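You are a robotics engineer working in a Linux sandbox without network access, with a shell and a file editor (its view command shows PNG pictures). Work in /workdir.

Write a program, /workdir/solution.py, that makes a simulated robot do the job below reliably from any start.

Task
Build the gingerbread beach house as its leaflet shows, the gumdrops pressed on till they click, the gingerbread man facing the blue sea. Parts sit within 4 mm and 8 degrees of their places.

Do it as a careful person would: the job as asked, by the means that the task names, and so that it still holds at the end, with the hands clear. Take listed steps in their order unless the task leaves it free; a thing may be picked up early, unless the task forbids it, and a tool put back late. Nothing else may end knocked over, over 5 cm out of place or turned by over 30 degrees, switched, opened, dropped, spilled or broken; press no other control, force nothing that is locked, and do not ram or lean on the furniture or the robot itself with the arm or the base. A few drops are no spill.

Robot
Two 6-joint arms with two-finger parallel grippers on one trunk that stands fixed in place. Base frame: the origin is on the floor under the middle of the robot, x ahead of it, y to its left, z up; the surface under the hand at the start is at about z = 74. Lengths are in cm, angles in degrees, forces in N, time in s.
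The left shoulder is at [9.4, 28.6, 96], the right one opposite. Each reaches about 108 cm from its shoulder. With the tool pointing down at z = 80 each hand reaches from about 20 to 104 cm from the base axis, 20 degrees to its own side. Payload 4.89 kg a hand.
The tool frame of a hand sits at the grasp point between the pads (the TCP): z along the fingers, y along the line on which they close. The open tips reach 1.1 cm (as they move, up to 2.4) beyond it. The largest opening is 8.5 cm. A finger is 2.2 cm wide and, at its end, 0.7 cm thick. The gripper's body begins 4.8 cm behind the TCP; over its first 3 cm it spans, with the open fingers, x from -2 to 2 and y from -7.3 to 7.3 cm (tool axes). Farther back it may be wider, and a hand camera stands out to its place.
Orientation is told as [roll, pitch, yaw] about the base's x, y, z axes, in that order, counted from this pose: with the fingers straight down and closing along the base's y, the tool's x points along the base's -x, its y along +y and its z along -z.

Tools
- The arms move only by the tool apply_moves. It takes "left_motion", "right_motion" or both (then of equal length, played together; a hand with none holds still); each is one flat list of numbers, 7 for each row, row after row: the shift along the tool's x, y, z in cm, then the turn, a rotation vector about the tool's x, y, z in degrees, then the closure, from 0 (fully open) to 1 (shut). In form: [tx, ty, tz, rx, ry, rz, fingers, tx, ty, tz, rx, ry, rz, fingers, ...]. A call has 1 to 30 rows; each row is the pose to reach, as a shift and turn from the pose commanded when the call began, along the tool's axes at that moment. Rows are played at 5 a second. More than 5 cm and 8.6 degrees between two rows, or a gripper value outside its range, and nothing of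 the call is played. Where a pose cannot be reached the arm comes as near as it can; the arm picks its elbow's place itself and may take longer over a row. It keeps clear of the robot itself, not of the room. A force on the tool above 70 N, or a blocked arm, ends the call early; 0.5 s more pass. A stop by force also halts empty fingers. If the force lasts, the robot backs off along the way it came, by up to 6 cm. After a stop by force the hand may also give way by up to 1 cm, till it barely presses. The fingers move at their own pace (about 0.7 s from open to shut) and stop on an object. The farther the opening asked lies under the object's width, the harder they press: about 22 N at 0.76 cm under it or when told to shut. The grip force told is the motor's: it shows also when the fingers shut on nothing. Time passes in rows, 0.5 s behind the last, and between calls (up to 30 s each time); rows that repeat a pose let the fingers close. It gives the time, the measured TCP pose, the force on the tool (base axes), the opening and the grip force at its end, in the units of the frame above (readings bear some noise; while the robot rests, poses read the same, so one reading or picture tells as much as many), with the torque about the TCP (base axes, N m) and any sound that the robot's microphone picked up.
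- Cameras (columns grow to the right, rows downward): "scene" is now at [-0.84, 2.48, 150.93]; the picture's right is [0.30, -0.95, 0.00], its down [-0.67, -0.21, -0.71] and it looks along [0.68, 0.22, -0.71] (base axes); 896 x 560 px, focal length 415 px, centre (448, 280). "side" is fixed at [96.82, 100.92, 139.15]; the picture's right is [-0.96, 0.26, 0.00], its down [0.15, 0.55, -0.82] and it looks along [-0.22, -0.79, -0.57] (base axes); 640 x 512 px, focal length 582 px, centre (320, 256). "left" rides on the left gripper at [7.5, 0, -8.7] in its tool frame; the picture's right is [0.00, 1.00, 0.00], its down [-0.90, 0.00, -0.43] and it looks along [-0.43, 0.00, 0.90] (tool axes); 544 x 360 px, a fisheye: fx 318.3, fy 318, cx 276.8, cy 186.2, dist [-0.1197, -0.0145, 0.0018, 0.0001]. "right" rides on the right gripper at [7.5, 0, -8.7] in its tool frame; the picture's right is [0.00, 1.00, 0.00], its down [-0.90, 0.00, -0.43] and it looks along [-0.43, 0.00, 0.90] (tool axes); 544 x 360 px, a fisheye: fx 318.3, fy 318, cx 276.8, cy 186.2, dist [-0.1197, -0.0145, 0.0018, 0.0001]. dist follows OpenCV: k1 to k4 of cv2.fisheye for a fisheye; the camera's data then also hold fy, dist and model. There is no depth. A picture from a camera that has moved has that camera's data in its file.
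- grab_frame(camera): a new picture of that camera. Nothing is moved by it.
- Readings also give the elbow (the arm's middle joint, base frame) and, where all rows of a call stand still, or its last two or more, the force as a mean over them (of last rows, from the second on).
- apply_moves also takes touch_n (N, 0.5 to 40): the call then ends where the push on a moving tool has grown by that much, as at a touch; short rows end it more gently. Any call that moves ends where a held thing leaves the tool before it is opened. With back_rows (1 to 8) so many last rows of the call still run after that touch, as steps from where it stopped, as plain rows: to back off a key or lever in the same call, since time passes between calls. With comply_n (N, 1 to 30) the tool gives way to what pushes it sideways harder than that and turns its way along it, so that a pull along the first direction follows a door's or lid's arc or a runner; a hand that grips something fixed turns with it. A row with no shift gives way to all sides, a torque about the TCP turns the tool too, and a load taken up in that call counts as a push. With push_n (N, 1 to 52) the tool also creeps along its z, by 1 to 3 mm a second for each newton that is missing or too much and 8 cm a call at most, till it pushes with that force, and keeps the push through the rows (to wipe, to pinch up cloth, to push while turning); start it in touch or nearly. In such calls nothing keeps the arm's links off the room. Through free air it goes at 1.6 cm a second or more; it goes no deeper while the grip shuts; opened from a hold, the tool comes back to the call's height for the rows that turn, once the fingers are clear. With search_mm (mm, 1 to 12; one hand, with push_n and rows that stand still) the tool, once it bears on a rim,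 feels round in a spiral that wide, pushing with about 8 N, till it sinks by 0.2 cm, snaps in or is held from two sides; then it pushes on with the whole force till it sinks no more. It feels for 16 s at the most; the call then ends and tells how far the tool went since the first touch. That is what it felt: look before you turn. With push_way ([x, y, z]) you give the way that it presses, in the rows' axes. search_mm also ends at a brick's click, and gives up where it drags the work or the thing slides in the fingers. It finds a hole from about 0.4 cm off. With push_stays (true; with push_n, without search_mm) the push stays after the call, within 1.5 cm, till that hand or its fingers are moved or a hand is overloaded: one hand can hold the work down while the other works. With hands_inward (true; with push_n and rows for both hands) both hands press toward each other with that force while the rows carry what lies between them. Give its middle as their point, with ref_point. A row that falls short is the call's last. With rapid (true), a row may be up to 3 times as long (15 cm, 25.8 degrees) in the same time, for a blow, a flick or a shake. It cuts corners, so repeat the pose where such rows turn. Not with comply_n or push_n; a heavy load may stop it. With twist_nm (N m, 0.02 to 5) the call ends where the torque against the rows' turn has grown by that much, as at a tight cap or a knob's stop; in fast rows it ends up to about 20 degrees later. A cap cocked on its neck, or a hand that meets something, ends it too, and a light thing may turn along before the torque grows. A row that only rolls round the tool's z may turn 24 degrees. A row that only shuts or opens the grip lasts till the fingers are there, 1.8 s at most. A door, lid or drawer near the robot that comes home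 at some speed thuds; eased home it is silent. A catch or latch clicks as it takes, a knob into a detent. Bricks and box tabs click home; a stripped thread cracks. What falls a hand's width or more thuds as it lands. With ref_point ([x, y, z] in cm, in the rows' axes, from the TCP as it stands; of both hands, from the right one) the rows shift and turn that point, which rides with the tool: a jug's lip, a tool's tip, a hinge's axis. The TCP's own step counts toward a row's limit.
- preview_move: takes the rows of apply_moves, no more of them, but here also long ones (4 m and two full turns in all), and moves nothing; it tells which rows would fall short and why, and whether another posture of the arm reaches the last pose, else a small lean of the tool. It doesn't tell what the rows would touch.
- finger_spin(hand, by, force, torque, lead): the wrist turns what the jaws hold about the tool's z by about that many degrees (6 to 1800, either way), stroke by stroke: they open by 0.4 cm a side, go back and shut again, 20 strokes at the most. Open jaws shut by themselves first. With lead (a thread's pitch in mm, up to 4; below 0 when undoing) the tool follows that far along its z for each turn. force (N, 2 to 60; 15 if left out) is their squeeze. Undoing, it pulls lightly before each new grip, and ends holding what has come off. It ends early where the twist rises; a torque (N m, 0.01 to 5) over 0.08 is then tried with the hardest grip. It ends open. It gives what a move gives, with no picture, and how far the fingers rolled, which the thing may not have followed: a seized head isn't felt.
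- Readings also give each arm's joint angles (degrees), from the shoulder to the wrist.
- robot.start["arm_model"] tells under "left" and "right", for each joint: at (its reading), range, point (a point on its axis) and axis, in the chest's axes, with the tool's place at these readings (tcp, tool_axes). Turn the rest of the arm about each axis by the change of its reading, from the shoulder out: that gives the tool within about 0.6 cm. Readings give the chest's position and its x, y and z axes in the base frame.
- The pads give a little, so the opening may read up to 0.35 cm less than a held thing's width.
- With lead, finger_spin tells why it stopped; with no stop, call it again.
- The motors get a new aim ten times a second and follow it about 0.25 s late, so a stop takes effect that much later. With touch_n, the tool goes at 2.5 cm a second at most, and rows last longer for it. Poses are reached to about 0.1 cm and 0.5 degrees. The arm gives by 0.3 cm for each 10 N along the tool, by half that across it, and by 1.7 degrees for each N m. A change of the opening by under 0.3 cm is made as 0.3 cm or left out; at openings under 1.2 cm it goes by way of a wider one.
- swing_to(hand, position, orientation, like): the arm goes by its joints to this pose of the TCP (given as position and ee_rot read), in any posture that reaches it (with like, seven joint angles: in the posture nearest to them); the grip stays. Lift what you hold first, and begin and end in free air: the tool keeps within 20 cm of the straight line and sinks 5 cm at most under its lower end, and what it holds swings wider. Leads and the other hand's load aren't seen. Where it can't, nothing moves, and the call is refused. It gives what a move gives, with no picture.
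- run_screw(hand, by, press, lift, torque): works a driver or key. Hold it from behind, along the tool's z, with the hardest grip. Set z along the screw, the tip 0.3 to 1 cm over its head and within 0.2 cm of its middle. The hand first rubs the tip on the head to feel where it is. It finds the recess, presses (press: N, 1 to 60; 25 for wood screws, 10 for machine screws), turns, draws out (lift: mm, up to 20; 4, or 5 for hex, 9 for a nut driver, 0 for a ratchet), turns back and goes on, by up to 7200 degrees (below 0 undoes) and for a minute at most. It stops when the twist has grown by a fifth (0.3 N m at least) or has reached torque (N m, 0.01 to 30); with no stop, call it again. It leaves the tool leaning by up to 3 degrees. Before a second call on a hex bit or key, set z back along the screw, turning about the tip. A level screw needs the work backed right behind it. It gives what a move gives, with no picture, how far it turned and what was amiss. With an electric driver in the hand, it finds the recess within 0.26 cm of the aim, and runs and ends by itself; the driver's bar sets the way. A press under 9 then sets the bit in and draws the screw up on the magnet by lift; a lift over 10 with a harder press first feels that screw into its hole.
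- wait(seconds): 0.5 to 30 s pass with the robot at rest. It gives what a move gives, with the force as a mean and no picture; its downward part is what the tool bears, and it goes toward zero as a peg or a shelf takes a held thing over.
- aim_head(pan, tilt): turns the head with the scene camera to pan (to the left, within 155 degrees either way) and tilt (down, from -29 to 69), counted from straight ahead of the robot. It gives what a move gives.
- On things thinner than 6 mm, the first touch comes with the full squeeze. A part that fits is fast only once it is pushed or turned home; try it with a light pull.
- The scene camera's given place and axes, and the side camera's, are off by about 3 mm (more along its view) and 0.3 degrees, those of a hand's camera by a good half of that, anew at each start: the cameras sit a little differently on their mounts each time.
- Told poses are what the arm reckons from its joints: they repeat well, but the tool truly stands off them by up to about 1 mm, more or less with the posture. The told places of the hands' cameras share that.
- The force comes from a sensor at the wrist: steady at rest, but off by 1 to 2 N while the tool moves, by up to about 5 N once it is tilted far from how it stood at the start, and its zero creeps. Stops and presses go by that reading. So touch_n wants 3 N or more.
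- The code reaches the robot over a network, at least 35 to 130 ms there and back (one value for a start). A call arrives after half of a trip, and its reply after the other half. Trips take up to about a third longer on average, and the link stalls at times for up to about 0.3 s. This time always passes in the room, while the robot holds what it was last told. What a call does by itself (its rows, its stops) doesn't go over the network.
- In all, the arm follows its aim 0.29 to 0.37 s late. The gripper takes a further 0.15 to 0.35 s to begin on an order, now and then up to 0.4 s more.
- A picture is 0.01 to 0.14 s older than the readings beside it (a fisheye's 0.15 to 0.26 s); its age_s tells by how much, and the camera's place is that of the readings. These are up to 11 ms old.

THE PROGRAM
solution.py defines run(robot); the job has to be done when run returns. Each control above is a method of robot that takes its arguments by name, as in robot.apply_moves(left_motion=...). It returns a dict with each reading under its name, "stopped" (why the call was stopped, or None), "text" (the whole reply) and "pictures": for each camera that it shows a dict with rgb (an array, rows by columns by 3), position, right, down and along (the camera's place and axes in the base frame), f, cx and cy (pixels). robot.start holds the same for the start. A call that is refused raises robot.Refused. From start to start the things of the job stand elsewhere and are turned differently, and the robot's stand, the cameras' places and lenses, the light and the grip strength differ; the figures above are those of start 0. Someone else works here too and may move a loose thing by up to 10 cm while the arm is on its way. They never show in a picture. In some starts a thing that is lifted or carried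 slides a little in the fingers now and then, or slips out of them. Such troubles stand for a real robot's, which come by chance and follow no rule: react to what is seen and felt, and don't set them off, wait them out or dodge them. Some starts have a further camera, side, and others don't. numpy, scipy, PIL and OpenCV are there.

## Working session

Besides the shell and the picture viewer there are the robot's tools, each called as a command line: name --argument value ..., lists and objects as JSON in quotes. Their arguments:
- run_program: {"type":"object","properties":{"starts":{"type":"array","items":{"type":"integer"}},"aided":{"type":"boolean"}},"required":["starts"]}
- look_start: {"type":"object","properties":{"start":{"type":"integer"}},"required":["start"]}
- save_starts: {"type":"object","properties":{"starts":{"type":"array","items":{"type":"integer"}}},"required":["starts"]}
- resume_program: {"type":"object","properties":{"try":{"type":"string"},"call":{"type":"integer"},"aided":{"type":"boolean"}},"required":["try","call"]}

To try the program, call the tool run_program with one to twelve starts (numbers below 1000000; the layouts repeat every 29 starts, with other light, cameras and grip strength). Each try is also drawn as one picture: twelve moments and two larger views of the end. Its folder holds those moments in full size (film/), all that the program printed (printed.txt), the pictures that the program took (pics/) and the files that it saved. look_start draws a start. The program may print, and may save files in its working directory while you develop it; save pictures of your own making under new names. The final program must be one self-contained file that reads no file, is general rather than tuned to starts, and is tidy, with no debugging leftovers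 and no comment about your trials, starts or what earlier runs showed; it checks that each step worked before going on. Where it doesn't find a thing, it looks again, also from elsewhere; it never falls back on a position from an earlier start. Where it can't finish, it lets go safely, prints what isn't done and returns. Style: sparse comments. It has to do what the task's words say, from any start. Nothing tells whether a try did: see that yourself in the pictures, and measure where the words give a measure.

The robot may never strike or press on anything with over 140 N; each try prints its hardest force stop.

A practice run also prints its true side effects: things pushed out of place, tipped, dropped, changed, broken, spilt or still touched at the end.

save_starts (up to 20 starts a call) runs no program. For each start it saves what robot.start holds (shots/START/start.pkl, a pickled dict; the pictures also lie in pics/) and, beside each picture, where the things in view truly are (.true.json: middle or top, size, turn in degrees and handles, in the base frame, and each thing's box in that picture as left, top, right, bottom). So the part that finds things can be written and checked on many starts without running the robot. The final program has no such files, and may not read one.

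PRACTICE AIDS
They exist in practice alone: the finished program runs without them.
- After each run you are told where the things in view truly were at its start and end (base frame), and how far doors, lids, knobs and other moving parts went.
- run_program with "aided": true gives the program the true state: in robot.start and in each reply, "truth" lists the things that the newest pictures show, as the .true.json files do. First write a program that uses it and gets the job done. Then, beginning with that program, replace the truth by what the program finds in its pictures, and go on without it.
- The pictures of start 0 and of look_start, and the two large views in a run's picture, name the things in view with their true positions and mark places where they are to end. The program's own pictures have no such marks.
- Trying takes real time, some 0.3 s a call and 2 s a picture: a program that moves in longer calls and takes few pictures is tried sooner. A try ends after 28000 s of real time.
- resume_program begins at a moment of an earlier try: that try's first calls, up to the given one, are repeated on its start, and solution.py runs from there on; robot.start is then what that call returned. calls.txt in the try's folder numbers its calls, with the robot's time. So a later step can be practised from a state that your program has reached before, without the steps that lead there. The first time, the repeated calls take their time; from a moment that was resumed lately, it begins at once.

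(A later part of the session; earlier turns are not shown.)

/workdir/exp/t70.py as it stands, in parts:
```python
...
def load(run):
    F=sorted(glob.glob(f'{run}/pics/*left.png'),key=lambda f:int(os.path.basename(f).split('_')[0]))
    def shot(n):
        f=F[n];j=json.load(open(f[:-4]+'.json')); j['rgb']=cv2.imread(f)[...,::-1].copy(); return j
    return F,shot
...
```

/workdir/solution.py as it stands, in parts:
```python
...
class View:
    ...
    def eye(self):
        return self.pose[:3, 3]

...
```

View /workdir/e0.png

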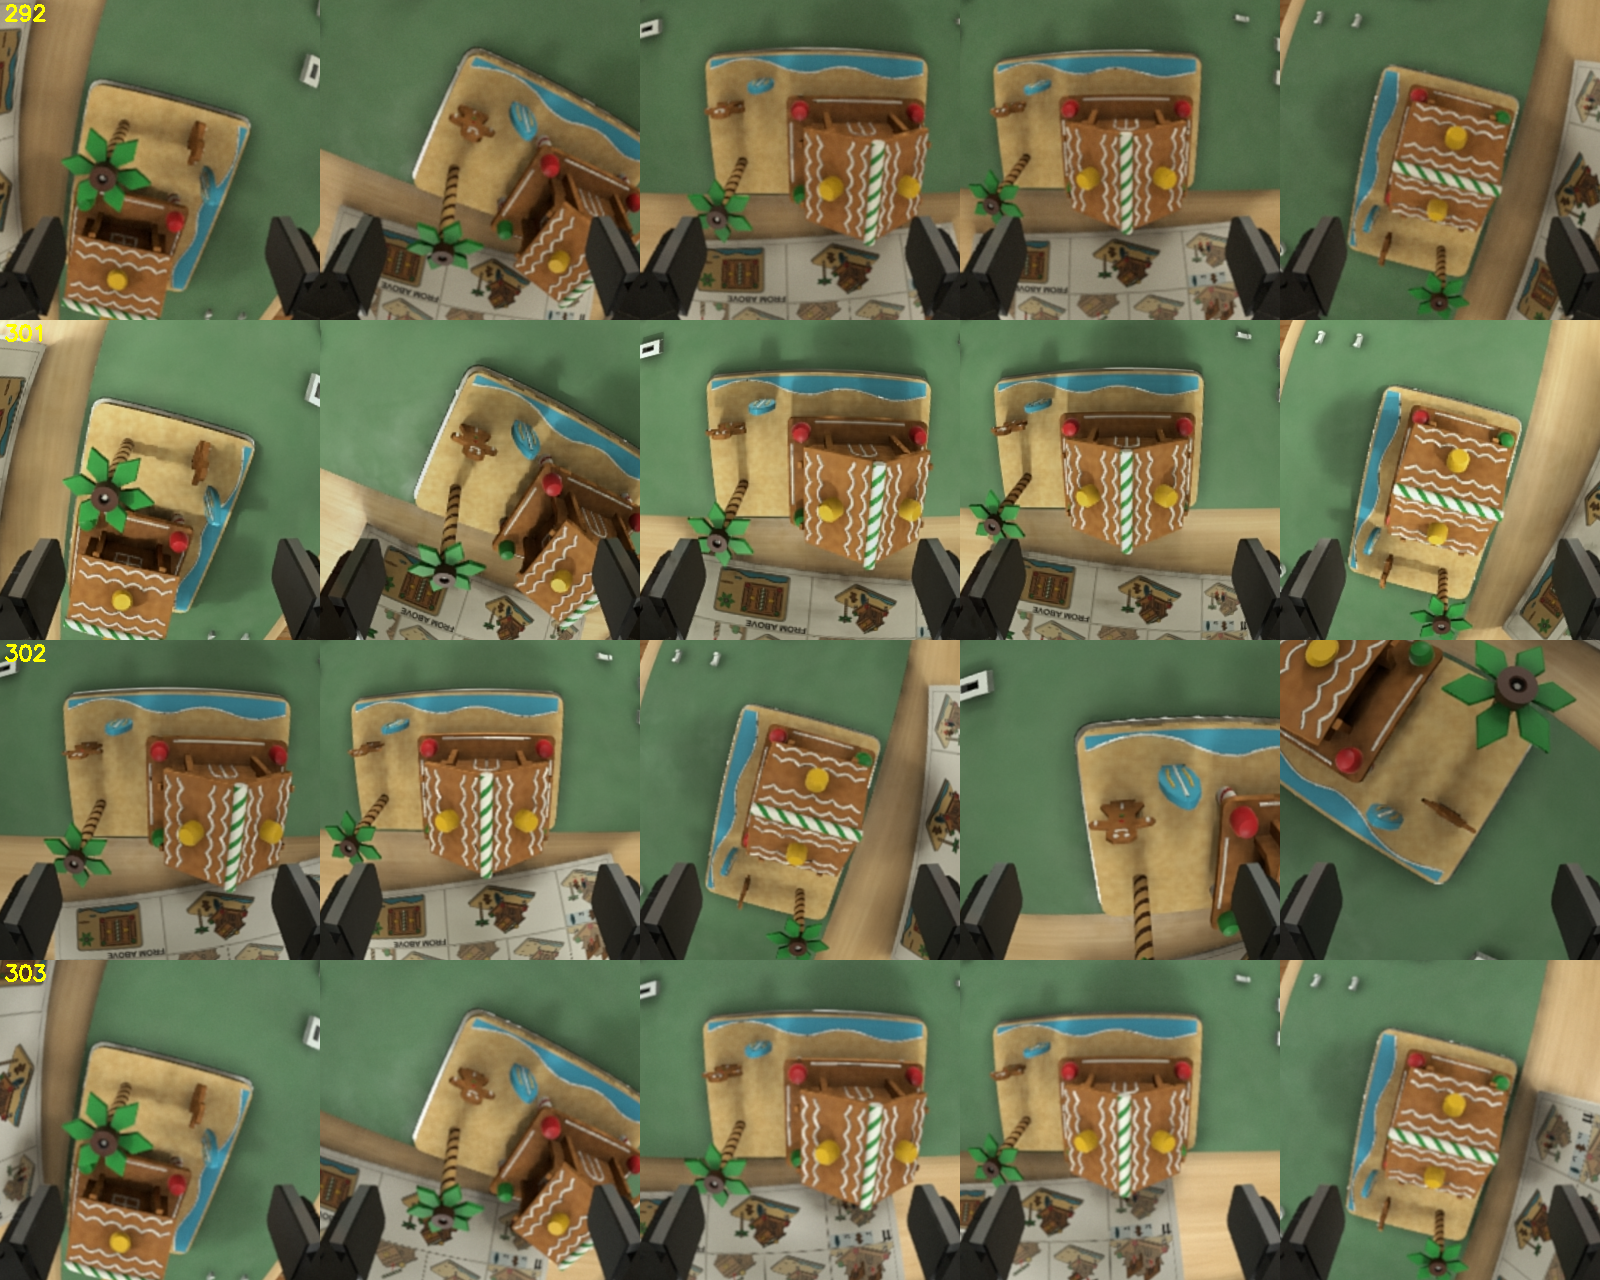

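View /workdir/e1.png

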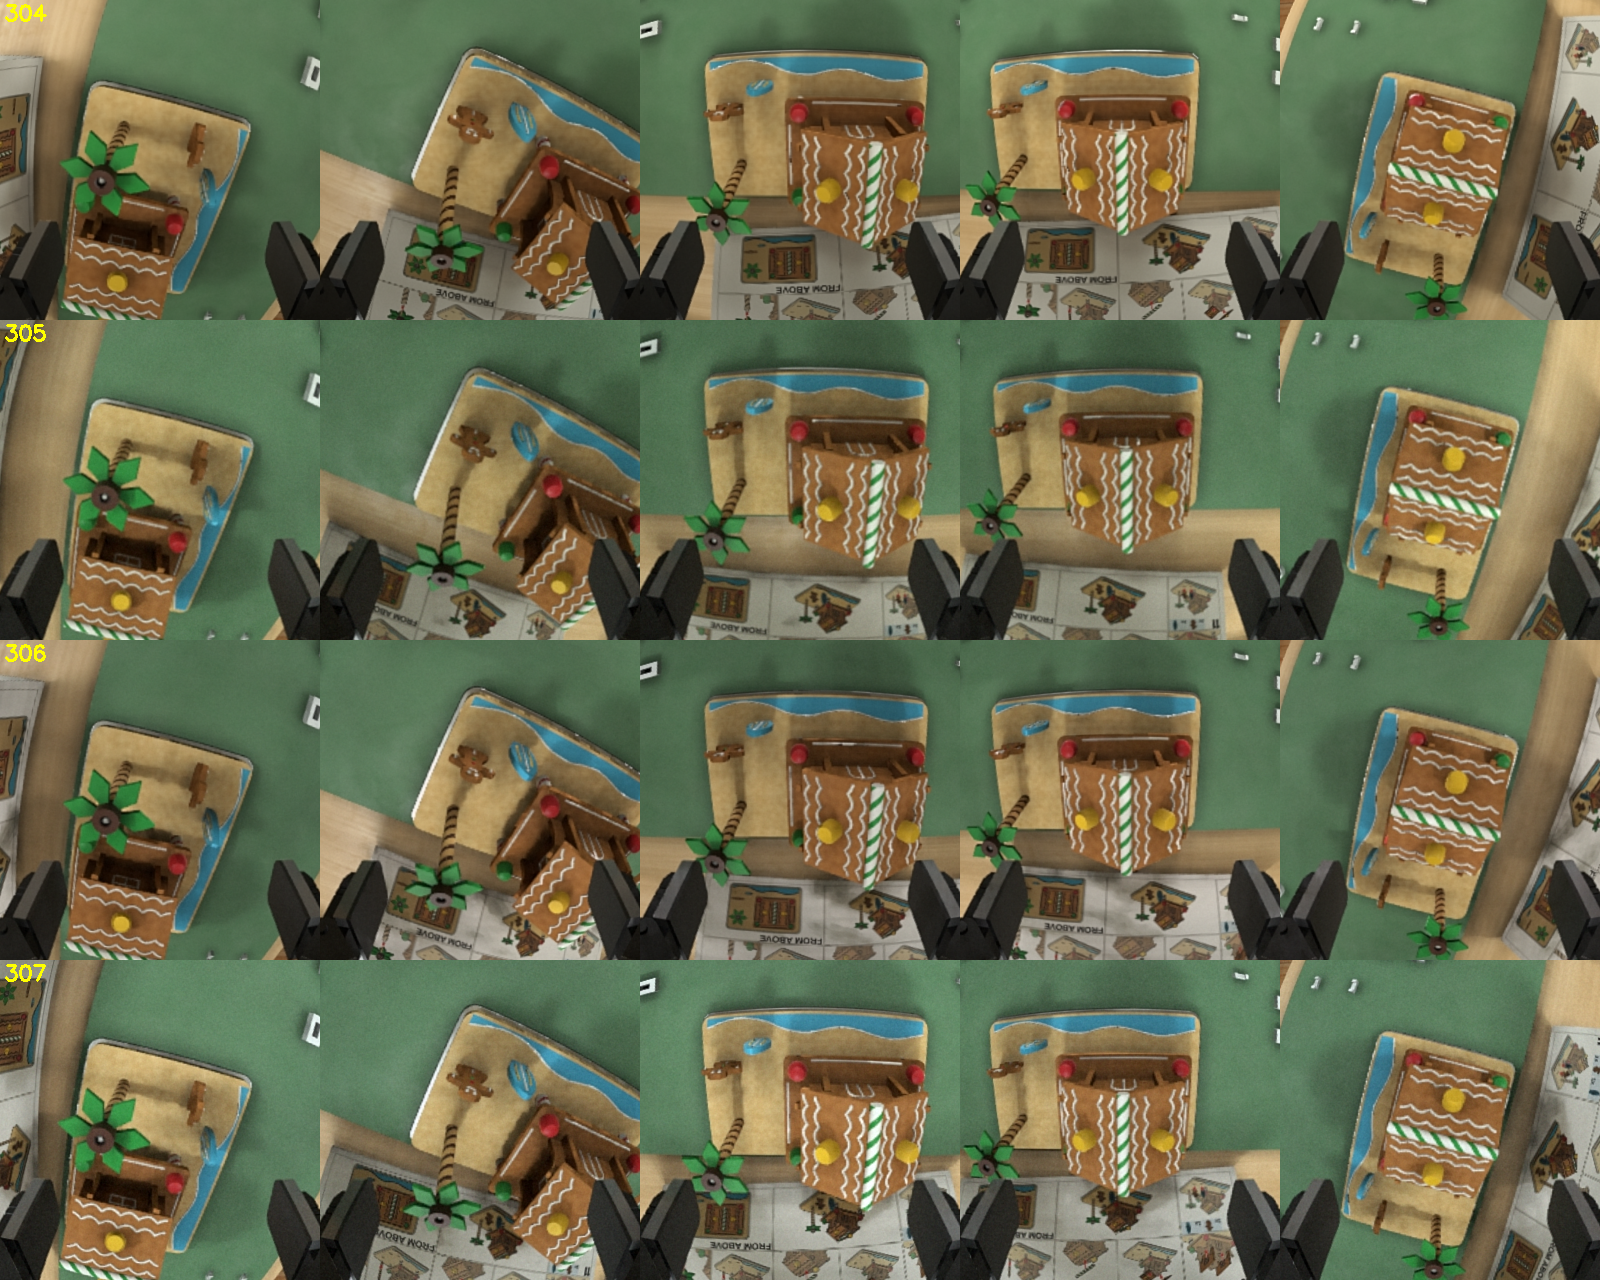

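View /workdir/e2.png

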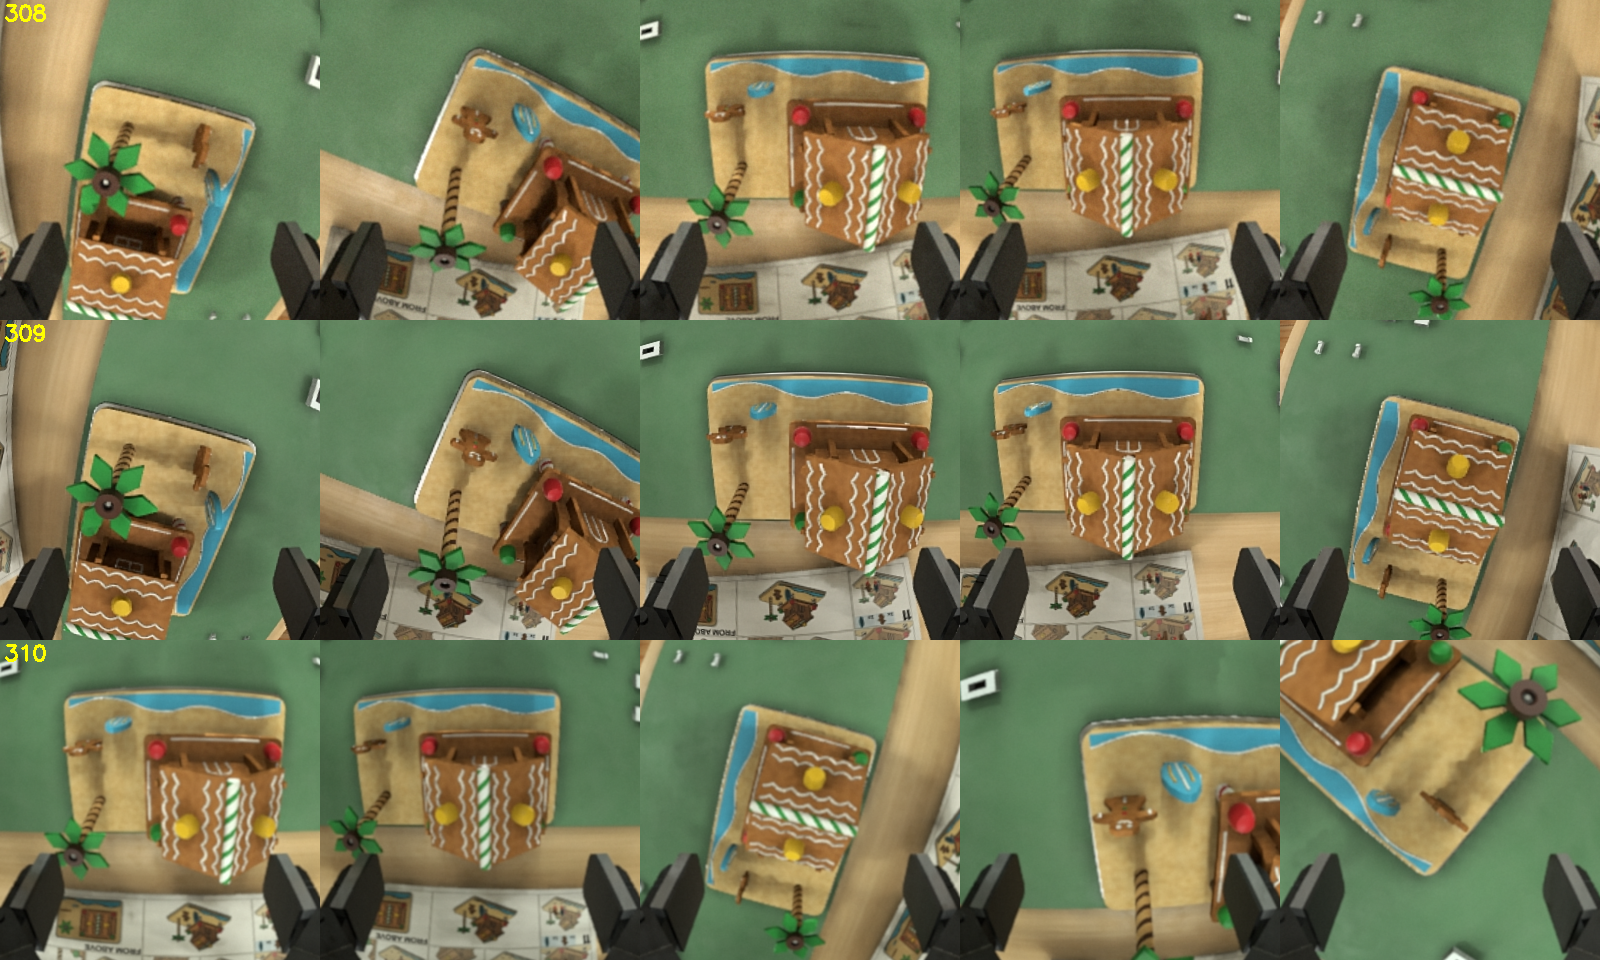

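```bash
cd /workdir && cmp solution.py final_v4.py && echo same; D=$(find . -maxdepth 3 -type d -path '*051*' | head -30); echo "$D"; for f in $(find . -maxdepth 4 -name printed.txt -path '*051*' | sort); do d=$(dirname $f); echo "== $d  clicks in calls.txt: $(grep -ci click $d/calls.txt 2>/dev/null)"; tail -n 8 $f; done; grep -n -i click solution.py
```

```text
same
./runs/051_start292
./runs/051_start292/film
./runs/051_start292/pics
./runs/051_start304
./runs/051_start304/film
./runs/051_start304/pics
./runs/051_start303
./runs/051_start303/film
./runs/051_start303/pics
./runs/051_start306
./runs/051_start306/film
./runs/051_start306/pics
./runs/051_start309
./runs/051_start309/film
./runs/051_start309/pics
./runs/051_start301
./runs/051_start301/film
./runs/051_start301/pics
./runs/051_start305
./runs/051_start305/film
./runs/051_start305/pics
./runs/051_start310
./runs/051_start310/film
./runs/051_start310/pics
./runs/051_start302
./runs/051_start302/film
./runs/051_start302/pics
./runs/051_start307
./runs/051_start307/film
./runs/051_start307/pics
== ./runs/051_start292  clicks in calls.txt: 0
The beach house is built.
== ./runs/051_start301  clicks in calls.txt: 0
Trying again: the gable left the fingers.
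Trying again: the roof left the fingers.
Trying again: the roof is not where it was.
The beach house is built.
== ./runs/051_start302  clicks in calls.txt: 0
Trying again: the gable left the fingers.
Trying again: the gingerbread man left the fingers.
Trying again: the gingerbread man left the fingers.
Trying again: the surfboard left the fingers.
The beach house is built.
== ./runs/051_start303  clicks in calls.txt: 0
Trying again: the palm top does not sit in its place.
The beach house is built.
== ./runs/051_start304  clicks in calls.txt: 0
Trying again: the palm top is not where it was.
The beach house is built.
== ./runs/051_start305  clicks in calls.txt: 0
Trying again: the roof does not sit in its place.
The beach house is built.
== ./runs/051_start306  clicks in calls.txt: 0
Trying again: the palm top is not where it was.
The beach house is built.
== ./runs/051_start307  clicks in calls.txt: 0
Trying again: the gable left the fingers.
Trying again: the gable left the fingers.
The beach house is built.
== ./runs/051_start308  clicks in calls.txt: 0
The beach house is built.
== ./runs/051_start309  clicks in calls.txt: 0
The beach house is built.
== ./runs/051_start310  clicks in calls.txt: 0
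Trying again: the gingerbread man left the fingers.
The beach house is built.
1760:        """Presses on a part's top with the shut fingers, harder till it clicks; gives how high it then stands."""
```

```bash
cd /workdir && sed -n 1755,1850p solution.py; ls runs/051_start308; tail -n 25 runs/051_start308/calls.txt | cut -c1-220; ls *.py | head -80
```

```text
        self.release(place, self.as_packed(self.held.kind)[1] if rim else 0.0, rim)
        self.stale = True
        return True

    def press(self, part, high, forces):
        """Presses on a part's top with the shut fingers, harder till it clicks; gives how high it then stands."""
        hand = self.hand
        top, rise = apply(part.pose, (0, 0, part.kind.top)), max(high, 0.5) + 1.2
        site = self.site(part, [top], rise)
        poses = [tool(top, yaw, tilt) @ frame((0, 0, -tip_depth(0)))
                 for yaw in range(-180, 180, 15) for tilt in TILTS[:7]]
        now = tool_angles(hand.pose)
        goal = min(poses, key=lambda pose: site.cost(pose, 0.0) + np.linalg.norm(tool_angles(pose) - now) / 90)
        hand.opening = 0.0
        self.travel(shifted(goal, rise * UP))
        touched = not hand.move(shifted(goal, -0.5 * UP), step=0.25, rest=1, touch_n=4)
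        for force in forces:
            if touched and "snap" not in hand.heard:
                hand.push_down(force)
        high = hand.pose[2, 3] - goal[2, 3]
        self.go([within_reach(shifted(hand.pose, up * UP)) for up in (0.5, 1.2, 2.5)])
        hand.opening = 3.5
        self.go([within_reach(shifted(hand.pose, 1.5 * UP))] * 4)
        return high

    def drag(self, deck):
        """Draws the deck nearer, where no square grip reaches its handle; tells whether it could."""
        hand, site = self.hand, self.site(deck, [deck.middle()], 0.5)
        inward = np.degrees(np.arctan2(*(SHOULDER - deck.middle())[1::-1]))
        tree, cloud = cKDTree(self.things(deck)[:, :2]), deck.cloud()[::5]
        shifts = [frame(yaw=inward + turn)[:3, 0] * length
                  for length in (4.5, 3) for turn in (0, 15, -15, 30, -30, 45, -45)]
        for shift in (shift for shift in shifts if tree.query((cloud + shift)[:, :2])[0].min() > 1.5):
            place = shifted(deck.pose, shift)
            grasp = best_grasp(corner_grasps(), DECK.cloud, deck.pose, [place], site, site)[1]
            if grasp is not None:
                self.reach_for(deck, grasp)
                for opening in np.arange(grasp.width - 0.3, 1.1, -0.32):
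                    if hand.squeeze < 5:
                        hand.grip(opening)
                hand.move(shifted(hand.pose, shift), step=0.4, rest=1, touch_n=8)
                deck.pose, deck.lost, self.stale = place, True, True
                self.let_go(deck)
                return True
        return False

    def sits(self, part, place, views, least):
        """Fits a part where it was left; tells whether the views show it in its place."""
        kind, centre, views = part.kind, frame(part.middle()), self.unblocked(views, part)
        spread = freedom(0.4, (3, 3, 3 if kind.symmetry else 0))
        pose, part.share = refine(kind.shapes, part.pose, views, spread, 0.5, centre, part.floor)
        held_still = refine(kind.shapes, place, views, freedom(0.03, 0.4), 0.2, centre, part.floor)[1]
        off = apply(pose, kind.middle) - apply(place, kind.middle)
        slack = 0.42 if kind in (DECK, GABLE, WALL) else min(0.28 + 0.05 * self.misfits[kind], 0.42)
        fits = (np.hypot(*off[:2]) < slack and abs(off[2]) < 0.42 and difference(place, pose)[1] < 6
                and part.share > least)
        if not fits and held_still > max(0.82 * part.share, least - 0.03):
            pose, fits = place, True
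        if part.share > 0.6:
            part.pose = pose
        return fits

    def inspect(self, part, place, views):
        """Checks that a part sits in its place, from more sides where the views leave doubt."""
        if self.sits(part, place, views, 0.58):
            return
        yaw = tool_angles(self.hand.pose)[0]
        views = views + [self.look_at(part.middle(), (yaw + turn + 180) % 360 - 180, 22) for turn in (70, -70)]
        if self.sits(part, place, views, 0.45):
            return
        part.lost = part.share <= 0.6
        self.take_stock()
        if not part.lost or part not in self.parts:
            self.misfits[part.kind] += 1
            raise Setback(f"the {part.kind.name} does not sit in its place")
        part.pose, part.lost = place, False
        print(f"The {part.kind.name} cannot be made out in its place, nor anywhere else.")

    # ---- the steps

    def obstacles(self, step):
        """The loose parts that lie on or over a step's place."""
        tree = cKDTree(apply(self.board @ step.place, step.kind.cloud)[:, :2])
        loose = [part for part in self.parts if not (part.step or part.lost or self.passed)]
        return [part for part in loose if tree.query(part.cloud()[:, :2])[0].min() < 0.3]

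    def candidates(self, step):
        return [part for part in self.obstacles(step) if part.kind is step.kind] or self.spares(step.kind)

    def choose(self, step):
        """The free part that is easiest to bring to the step's place, with its plan."""
        if self.stale or not self.spares(step.kind):
            self.take_stock(step.kind)
        if not self.spares(step.kind):
            raise Trouble(f"the {step.kind.name} is nowhere to be seen")
        places = [shifted(self.frame_of(step) @ step.place, step.drop * UP) @ turn for turn in turns(step.kind)]
calls.txt
film
film.png
pics
printed.txt
solution.py
525 898.8 s apply_moves
526 898.9 s grab_frame
527 901.3 s apply_moves
528 903.0 s apply_moves
529 906.0 s apply_moves
530 907.2 s apply_moves
531 908.9 s apply_moves
532 910.5 s apply_moves
533 912.6 s apply_moves
534 912.6 s grab_frame
535 914.4 s apply_moves
536 914.5 s grab_frame
537 916.7 s apply_moves
538 916.8 s grab_frame
539 920.4 s apply_moves
540 920.4 s grab_frame
541 922.4 s apply_moves
542 922.4 s grab_frame
543 924.0 s apply_moves
544 924.1 s grab_frame
545 927.5 s apply_moves
546 927.5 s grab_frame
547 930.7 s apply_moves
548 932.5 s apply_moves
549 937.2 s apply_moves
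before_wrap.py
build.py
common.py
final.py
final_v1.py
final_v2.py
final_v3.py
final_v4.py
lib0.py
sol.py
sol_old.py
solution.py
```

```bash
cd /workdir && grep -n '"snap"\|heard\|self.press(' solution.py; n=$(grep -n 'self.press(' solution.py | head -1 | cut -d: -f1); sed -n "$((n-14)),$((n+30))p" solution.py; ls runs/051_start308/pics | tail -8; f=$(ls runs/051_start308/pics/*.json | tail -1); cat $f | head -c 900; echo; grep -rl -i "snap\|click" runs/051_start308 --include=*.json --include=*.txt | head; grep -rl "046" --include=*.py --include=*.sh . 2>/dev/null | grep -v '^./runs' | head; ls -t /tmp/*.py 2>/dev/null | head
```

```text
469:        self.heard = ""
478:        self.heard += str(reply.get("heard", ""))
1772:            if touched and "snap" not in hand.heard:
1916:        self.hand.heard = ""
1934:            short = self.press(part, short, (12, 18, 26, 36, 48))
1936:            short = self.press(part, short, (6,))
1939:        if "snap" not in self.hand.heard or kind not in (RED_DROP, GREEN_DROP):
                                  frame(place[:3, 3]))
            if share > 0.4:
                place = board @ inverse(self.board) @ place
        short = self.lower(place, step.rim)
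        if short is None:
            raise Setback(f"the {kind.name} did not go into its place")
        if kind is PALM:
            self.turn_true(place)
        elif kind is SURFBOARD:
            # Let go just over the slot's floor, it settles upright and cannot jam askew.
            self.go([shifted(self.hand.pose, 0.3 * UP)] * 2)
        place, short = shifted(place, -step.drop * UP), short + step.drop
        self.release(place, self.level_of(step), step.rim)
        if kind in (RED_DROP, GREEN_DROP):
            short = self.press(part, short, (12, 18, 26, 36, 48))
        elif step.rim and short > 0.3:
            short = self.press(part, short, (6,))
        if step.rim and short > 0.4:
            part.pose = shifted(place, short * UP)
        if "snap" not in self.hand.heard or kind not in (RED_DROP, GREEN_DROP):
            self.inspect(part, place, [self.snap(), self.look_from(self.beside(self.hand.pose))])
        part.step, part.place = step, place
        return True

    def recover(self):
        """Frees the hand after a setback."""
        hand = self.hand
        if self.held:
            hand.move(within_reach(shifted(hand.pose, 2 * UP)), step=0.5, touch_n=8)
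            self.check_hold()
            self.put_aside()
        else:
            hand.grip(max(hand.opening, hand.width + SPARE))
            hand.move(within_reach(backed(hand.pose, 4)), step=1.0)
        if self.passed:
            self.helper.grip(self.helper.opening)
            self.passed.lost = not self.helper.holds()
            if self.passed.lost:
                self.dismiss_helper()

    def carry_out(self, step):
        upset = False
        for _ in range(14):
            try:
                if upset:
588_left.json
588_left.png
590_left.json
590_left.png
592_left.json
592_left.png
594_left.json
594_left.png
{"position": [93.72, 27.89, 113.77], "right": [0.8675, -0.4974, -0.0009], "down": [-0.4832, -0.8432, 0.2358], "along": [-0.1179, -0.2041, -0.9719], "f": 318.3, "cx": 276.8, "cy": 186.2, "fy": 318.0, "dist": [-0.1197, -0.0145, 0.0018, 0.0001], "model": "fisheye", "age_s": 0.195}
./exp/clicks.py
./exp/measure.py
./exp/clicks2.py
```

```bash
cd /workdir && cat exp/clicks2.py; echo ------; head -40 exp/clicks.py
```

```text
import sys,glob,numpy as np,os,json
P=np.array([(83.3,21.5),(89.7,15.1),(91.4,29.55),(97.8,23.2)])
m=np.eye(4); m[:3,3]=(7.5,0,-8.7); m[:3,:3]=np.c_[(0,1,0),(-.9,0,-.43),(-.43,0,.9)]
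for s,rng in ((285,range(100,116)),(287,range(126,142))):
    F=sorted(glob.glob(f'runs/046_start{s}/pics/*left.png'),key=lambda f:int(os.path.basename(f).split('_')[0]))
    print('==',s)
    o=[]
    for n in rng:
        j=json.load(open(F[n][:-4]+'.json'))
        T=np.eye(4);T[:3,3]=j['position'];T[:3,:3]=np.c_[j['right'],j['down'],j['along']]
        t=(T@np.linalg.inv(m))[:3,3]; d=np.linalg.norm(P-t[:2],axis=1)
        o.append(f'{n}:({t[0]:.0f},{t[1]:.0f},{t[2]:.1f})'+(f'*p{d.argmin()}' if d.min()<4 and t[2]<91 else ''))
    print(' '.join(o))
------
import sys,glob,cv2,numpy as np,os,json
sys.path.insert(0,'.')
import final_v2 as S
P=np.array([(83.3,21.5),(89.7,15.1),(91.4,29.55),(97.8,23.2)])
def view(f):
    j=json.load(open(f[:-4]+'.json')); j=j.get('camera',j) if isinstance(j.get('camera'),dict) else j
    j['rgb']=cv2.imread(f)[...,::-1].copy()
    return S.View(j)
for run in sorted(glob.glob('runs/046*')):
    F=sorted(glob.glob(f'{run}/pics/*left.png'),key=lambda f:int(os.path.basename(f).split('_')[0]))
    mount=S.inverse(S.tool((0,0,0),0))
    m=np.eye(4); m[:3,3]=(7.5,0,-8.7); m[:3,:3]=np.c_[(0,1,0),(-.9,0,-.43),(-.43,0,.9)]
    out=[]
    for n,f in enumerate(F[1:],1):
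        j=json.load(open(f[:-4]+'.json'))
        T=np.eye(4);T[:3,3]=j['position'];T[:3,:3]=np.c_[j['right'],j['down'],j['along']]
        t=(T@np.linalg.inv(m))[:3,3]
        d=np.linalg.norm(P-t[:2],axis=1)
        if d.min()<3.2 and 83<t[2]<92: out.append(f'{n}:p{d.argmin()}({d.min():.1f},{t[2]:.1f})')
    print(run[-3:],len(F),' '.join(out))
```

```bash
cd /workdir && sed -n 1880,1922p solution.py; cat > exp/clicks3.py <<'E'
import glob,numpy as np,os,json
P=np.array([(83.3,21.5),(89.7,15.1),(91.4,29.55),(97.8,23.2)])
m=np.eye(4); m[:3,3]=(7.5,0,-8.7); m[:3,:3]=np.c_[(0,1,0),(-.9,0,-.43),(-.43,0,.9)]
for run in sorted(glob.glob('runs/051_start*')):
    F=sorted(glob.glob(f'{run}/pics/*left.json'),key=lambda f:int(os.path.basename(f).split('_')[0]))
    out=[]
    for n,f in enumerate(F[1:],1):
        j=json.load(open(f))
        T=np.eye(4);T[:3,3]=j['position'];T[:3,:3]=np.c_[j['right'],j['down'],j['along']]
        t=(T@np.linalg.inv(m))[:3,3]
        d=np.linalg.norm(P-t[:2],axis=1)
        if d.min()<3.2 and 83<t[2]<92: out.append(f'{os.path.basename(f).split("_")[0]}:p{d.argmin()}({d.min():.1f},{t[2]:.1f})')
    print(run[-3:],len(F),' '.join(out))
E
python3 exp/clicks3.py
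```

```text
    def make_room(self, part):
        """Sets a neighbour aside that keeps the hand from a part; tells whether there was one."""
        kind, pose = part.kind, part.pose
        options = grasps(kind, pose, True) + lying_grasps(kind, pose) + rough_grasps(kind, pose)
        loose = [other for other in self.parts if not (other.step or other.lost or other is part)]
        for other in sorted(loose, key=lambda other: np.linalg.norm(other.middle() - part.middle()))[:4]:
            other.lost = True
            site = self.site(part, [part.middle()], part.sunk + 0.5)
            other.lost = False
            if any(site.cost(pose @ grasp.pose, grasp.opening) < np.inf for grasp in options) and self.rearrange(other):
                return True
        return False

    def attempt(self, step):
        """Tries a step once; tells whether it is done."""
        kind = step.kind
        for ridge in (part for part in self.parts if part.kind is RIDGE and kind is ROOF and not part.lost):
            if ridge.pose[2, 3] > self.ground + APEX:
                ridge.step = None
                if self.rearrange(ridge):
                    return False
        part, (cost, grasp, place) = self.choose(step)
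        if grasp is None and not self.passed:
            self.stale = True
            part, (cost, grasp, place) = self.choose(step)
        if any(self.rearrange(other) for other in self.obstacles(step) if other.kind is not kind):
            return False
        if cost > 9 and kind is DECK and part.pose[2, 3] < self.ground + 0.5 and self.drag(part):
            return False
        if grasp is None:
            spares = self.candidates(step)
            if any(map(self.rearrange, spares)) or any(map(self.make_room, spares)):
                return False
            raise Trouble(f"the {kind.name} cannot be gripped where it lies")
        self.fetch(part, grasp)
        self.hand.heard = ""
        view = self.hover_over(place, step.rim)
        if step.base is BOARD:
            board, share = refine(BOARD.openings, self.board, [view], freedom((0.05, 0.05, 0), (0, 0, 0.1)), 0.25,
                                  frame(place[:3, 3]))
            if share > 0.4:
                place = board @ inverse(self.board) @ place
292 126 012:p0(2.6,88.5) 083:p3(1.3,86.1) 090:p3(2.1,86.5) 104:p2(0.3,86.0) 113:p2(0.2,86.5) 127:p1(0.3,86.1) 134:p1(0.3,86.7) 147:p0(0.1,86.0) 154:p0(0.1,86.7) 183:p0(2.7,90.1) 194:p3(1.3,88.8) 218:p2(0.3,88.6) 241:p1(1.8,88.5) 263:p0(0.2,88.8)
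301 210 006:p1(2.9,89.4) 011:p0(2.5,88.6) 082:p3(1.2,86.1) 089:p3(1.9,86.6) 103:p2(0.0,86.0) 110:p2(0.0,86.9) 125:p1(0.3,86.1) 133:p1(0.2,86.5) 146:p0(0.2,86.0) 154:p0(0.2,86.5) 178:p2(2.4,88.8) 189:p3(1.3,88.9) 212:p2(0.1,88.6) 235:p1(0.1,88.8) 258:p0(0.0,88.9)
302 445 011:p0(2.3,88.5) 080:p3(1.1,86.2) 087:p3(1.9,86.5) 101:p2(0.1,86.0) 108:p2(0.1,86.7) 123:p1(0.1,86.0) 130:p1(0.1,86.7) 143:p0(0.1,85.9) 150:p0(0.1,86.7) 303:p3(1.1,88.7) 325:p2(0.1,88.6) 347:p1(0.1,88.8) 369:p0(0.1,88.8)
303 176 007:p1(2.8,89.5) 012:p0(2.5,88.6) 081:p3(1.3,86.3) 088:p3(2.0,86.5) 102:p2(0.2,85.8) 111:p2(0.3,86.3) 125:p1(0.2,86.0) 133:p1(0.2,86.4) 146:p0(0.1,86.0) 153:p0(0.2,86.8) 175:p0(2.9,88.9) 186:p3(1.5,88.7) 210:p2(2.2,88.5) 258:p0(0.7,88.8)
304 156 007:p1(2.4,89.5) 012:p0(2.7,88.5) 081:p3(1.0,86.0) 088:p3(1.8,86.5) 102:p2(0.1,85.9) 109:p2(0.1,86.8) 124:p1(0.0,86.1) 132:p1(0.1,86.4) 145:p0(0.1,86.0) 152:p0(0.0,86.8) 185:p3(1.2,89.0) 207:p2(0.0,88.9) 253:p0(0.6,88.8)
305 179 010:p0(1.1,88.6) 081:p3(1.3,86.0) 088:p3(2.0,86.4) 102:p2(0.1,86.0) 109:p2(0.1,86.7) 124:p1(0.1,86.0) 132:p1(0.1,86.4) 145:p0(0.1,85.9) 152:p0(0.1,86.7) 185:p3(1.4,88.9) 208:p2(0.2,88.7) 231:p1(0.1,88.7) 254:p0(0.2,88.7)
306 154 011:p0(2.3,88.5) 082:p3(1.2,86.2) 089:p3(2.0,86.5) 103:p2(0.1,85.9) 111:p2(0.1,86.6) 125:p1(0.1,86.0) 133:p1(0.1,86.3) 146:p0(0.1,85.8) 153:p0(0.0,86.7) 186:p3(1.3,88.7) 210:p2(0.7,88.8) 233:p1(2.6,88.4)
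307 182 011:p0(3.1,88.6) 080:p3(1.2,86.0) 087:p3(1.8,86.5) 101:p2(0.1,86.0) 110:p2(0.1,86.5) 124:p1(0.1,86.2) 132:p1(0.1,86.6) 145:p0(0.2,86.0) 152:p0(0.0,86.8) 185:p3(1.1,88.9) 208:p2(0.1,88.8) 231:p1(0.1,88.8) 254:p0(0.3,88.9)
308 169 006:p1(2.8,89.5) 011:p0(2.5,88.5) 080:p3(1.2,85.9) 087:p3(1.8,86.5) 101:p2(0.1,86.0) 109:p2(0.1,86.8) 123:p1(0.2,86.0) 131:p1(0.1,86.4) 144:p0(0.1,86.0) 151:p0(0.0,86.8) 184:p3(1.2,88.9) 208:p2(0.1,88.8) 355:p0(0.1,88.9)
309 126 011:p0(1.8,88.6) 080:p3(1.0,86.1) 087:p3(1.9,86.6) 101:p2(0.2,86.0) 108:p2(0.1,86.8) 123:p1(0.2,86.1) 130:p1(0.2,86.8) 143:p0(0.2,86.1) 150:p0(0.2,86.8) 179:p0(2.9,90.1) 190:p3(1.2,89.0) 213:p2(0.2,88.8) 236:p1(1.7,88.9) 259:p0(0.1,88.9)
310 341 011:p0(1.8,88.5) 082:p3(1.2,86.1) 089:p3(1.9,86.5) 103:p2(0.0,86.1) 111:p2(0.1,86.8) 125:p1(0.1,86.1) 133:p1(0.0,86.5) 146:p0(0.1,86.0) 153:p0(0.1,86.8) 304:p3(1.2,88.9) 326:p2(0.2,88.8) 370:p0(0.1,88.8)
```

```bash
cd /workdir && cat > exp/clicks4.py <<'E'
import glob,numpy as np,os,json
P=np.array([(83.3,21.5),(89.7,15.1),(91.4,29.55),(97.8,23.2)])
m=np.eye(4); m[:3,3]=(7.5,0,-8.7); m[:3,:3]=np.c_[(0,1,0),(-.9,0,-.43),(-.43,0,.9)]
for run in sorted(glob.glob('runs/051_start*')):
    F=sorted(glob.glob(f'{run}/pics/*left.json'),key=lambda f:int(os.path.basename(f).split('_')[0]))
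    R=[]
    for f in F:
        j=json.load(open(f))
        T=np.eye(4);T[:3,3]=j['position'];T[:3,:3]=np.c_[j['right'],j['down'],j['along']]
        t=(T@np.linalg.inv(m))[:3,3]; d=np.linalg.norm(P-t[:2],axis=1)
        R.append((int(os.path.basename(f).split('_')[0]),t,d))
    out=[]
    for a,b in zip(R,R[1:]):
        if a[0]>160 and a[2].min()<6 and 87.8<a[1][2]<89.6:
            k=a[2].argmin()
            out.append(f'{a[0]}:p{k}->next {b[0]} {b[2][k]:.0f}cm z{b[1][2]:.0f}')
    print(run[-3:],' | '.join(out))
E
python3 exp/clicks4.py
```

```text
292 169:p0->next 181 7cm z88 | 194:p3->next 209 26cm z84 | 218:p2->next 232 31cm z84 | 241:p1->next 255 24cm z84 | 263:p0->next 277 32cm z92 | 485:p0->next 493 4cm z88 | 493:p0->next 495 11cm z90
301 169:p2->next 176 6cm z87 | 178:p2->next 181 28cm z84 | 189:p3->next 204 34cm z84 | 212:p2->next 227 26cm z84 | 235:p1->next 250 18cm z84 | 258:p0->next 272 32cm z92 | 669:p0->next 678 4cm z88 | 678:p0->next 680 11cm z90
302 278:p1->next 290 7cm z88 | 303:p3->next 316 27cm z84 | 325:p2->next 339 23cm z84 | 347:p1->next 361 16cm z84 | 369:p0->next 383 32cm z92 | 1224:p0->next 1232 4cm z88 | 1232:p0->next 1234 11cm z90
303 166:p0->next 173 6cm z87 | 175:p0->next 178 20cm z84 | 186:p3->next 201 35cm z84 | 210:p2->next 226 47cm z83 | 258:p0->next 273 31cm z92 | 593:p0->next 601 4cm z88 | 601:p0->next 603 11cm z90
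304 165:p1->next 172 5cm z87 | 174:p1->next 177 17cm z84 | 185:p3->next 199 26cm z84 | 207:p2->next 221 28cm z82 | 253:p0->next 267 32cm z92 | 548:p0->next 556 4cm z88 | 556:p0->next 558 11cm z90
305 165:p1->next 172 5cm z87 | 174:p0->next 177 22cm z84 | 185:p3->next 200 14cm z84 | 208:p2->next 223 22cm z84 | 231:p1->next 246 27cm z84 | 254:p0->next 268 31cm z92 | 597:p0->next 606 4cm z88 | 606:p0->next 608 11cm z90
306 166:p0->next 173 5cm z87 | 175:p0->next 178 17cm z84 | 186:p3->next 201 29cm z84 | 210:p2->next 224 46cm z85 | 233:p1->next 247 46cm z82 | 540:p0->next 548 4cm z88 | 548:p0->next 550 11cm z90
307 165:p1->next 172 5cm z87 | 174:p0->next 177 18cm z84 | 185:p3->next 200 22cm z84 | 208:p2->next 223 11cm z84 | 231:p1->next 246 33cm z84 | 254:p0->next 268 32cm z92 | 604:p0->next 612 4cm z88 | 612:p0->next 614 11cm z90
308 164:p0->next 171 5cm z87 | 173:p1->next 176 15cm z84 | 184:p3->next 199 42cm z84 | 208:p2->next 222 33cm z92 | 355:p0->next 368 32cm z92 | 573:p0->next 581 4cm z88 | 581:p0->next 583 11cm z90
309 165:p2->next 177 7cm z88 | 190:p3->next 205 20cm z84 | 213:p2->next 228 35cm z84 | 236:p1->next 251 18cm z84 | 259:p0->next 272 32cm z92 | 480:p0->next 488 4cm z88 | 488:p0->next 490 11cm z90
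310 279:p1->next 291 7cm z88 | 304:p3->next 317 25cm z84 | 326:p2->next 340 49cm z82 | 370:p0->next 384 31cm z92 | 987:p0->next 995 4cm z88 | 995:p0->next 997 11cm z90
```

```bash
cd /workdir && cat > exp/clicks5.py <<'E'
import glob,numpy as np,os,json
m=np.eye(4); m[:3,3]=(7.5,0,-8.7); m[:3,:3]=np.c_[(0,1,0),(-.9,0,-.43),(-.43,0,.9)]
for s,lo,hi in ((303,208,275),(304,205,270),(306,230,285),(308,206,370),(310,324,386)):
    F=sorted(glob.glob(f'runs/051_start{s}/pics/*left.json'),key=lambda f:int(os.path.basename(f).split('_')[0]))
    o=[]
    for f in F:
        n=int(os.path.basename(f).split('_')[0])
        if lo<=n<=hi:
            j=json.load(open(f))
            T=np.eye(4);T[:3,3]=j['position'];T[:3,:3]=np.c_[j['right'],j['down'],j['along']]
            t=(T@np.linalg.inv(m))[:3,3]
            o.append(f'{n}:({t[0]:.0f},{t[1]:.0f},{t[2]:.0f})')
    print(s,' '.join(o),'\n')
E
python3 exp/clicks5.py
```

```text
303 210:(89,29,89) 226:(46,21,83) 228:(41,14,81) 234:(88,20,86) 250:(63,12,84) 252:(57,7,82) 258:(83,21,89) 273:(90,52,92) 275:(96,46,90) 

304 207:(91,30,89) 221:(66,42,82) 224:(61,36,80) 230:(87,20,86) 245:(61,19,84) 247:(55,14,82) 253:(83,21,89) 267:(90,52,92) 269:(96,47,90) 

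306 233:(87,16,88) 247:(44,13,82) 249:(46,21,80) 256:(84,27,86) 270:(91,52,92) 272:(96,46,90) 278:(92,19,94) 

308 208:(91,30,89) 222:(71,4,92) 224:(60,19,92) 226:(77,27,92) 228:(91,47,92) 231:(64,3,92) 233:(73,14,92) 235:(83,23,92) 237:(93,33,92) 239:(100,46,91) 241:(91,54,92) 243:(81,45,92) 245:(72,35,92) 247:(62,25,92) 249:(52,15,92) 252:(51,7,92) 254:(69,1,92) 256:(68,27,92) 258:(84,45,92) 260:(94,40,92) 262:(96,31,92) 265:(54,6,84) 267:(52,-1,81) 273:(72,2,83) 281:(71,4,92) 283:(60,19,92) 285:(77,27,92) 287:(91,47,92) 289:(64,3,93) 291:(73,14,92) 293:(83,23,92) 295:(93,33,92) 297:(100,46,91) 300:(91,54,92) 302:(81,45,92) 304:(72,35,92) 306:(62,25,92) 308:(52,15,92) 310:(51,7,92) 312:(69,1,92) 314:(68,27,92) 316:(84,45,92) 318:(94,40,92) 320:(96,31,92) 323:(66,-6,93) 325:(73,-3,81) 332:(87,11,86) 346:(46,21,83) 348:(44,13,81) 355:(83,21,89) 368:(90,52,92) 

310 326:(91,30,89) 340:(49,4,82) 342:(46,11,80) 348:(87,11,86) 362:(56,27,84) 364:(52,20,82) 370:(83,21,89) 384:(91,52,92) 386:(96,46,90) 
```

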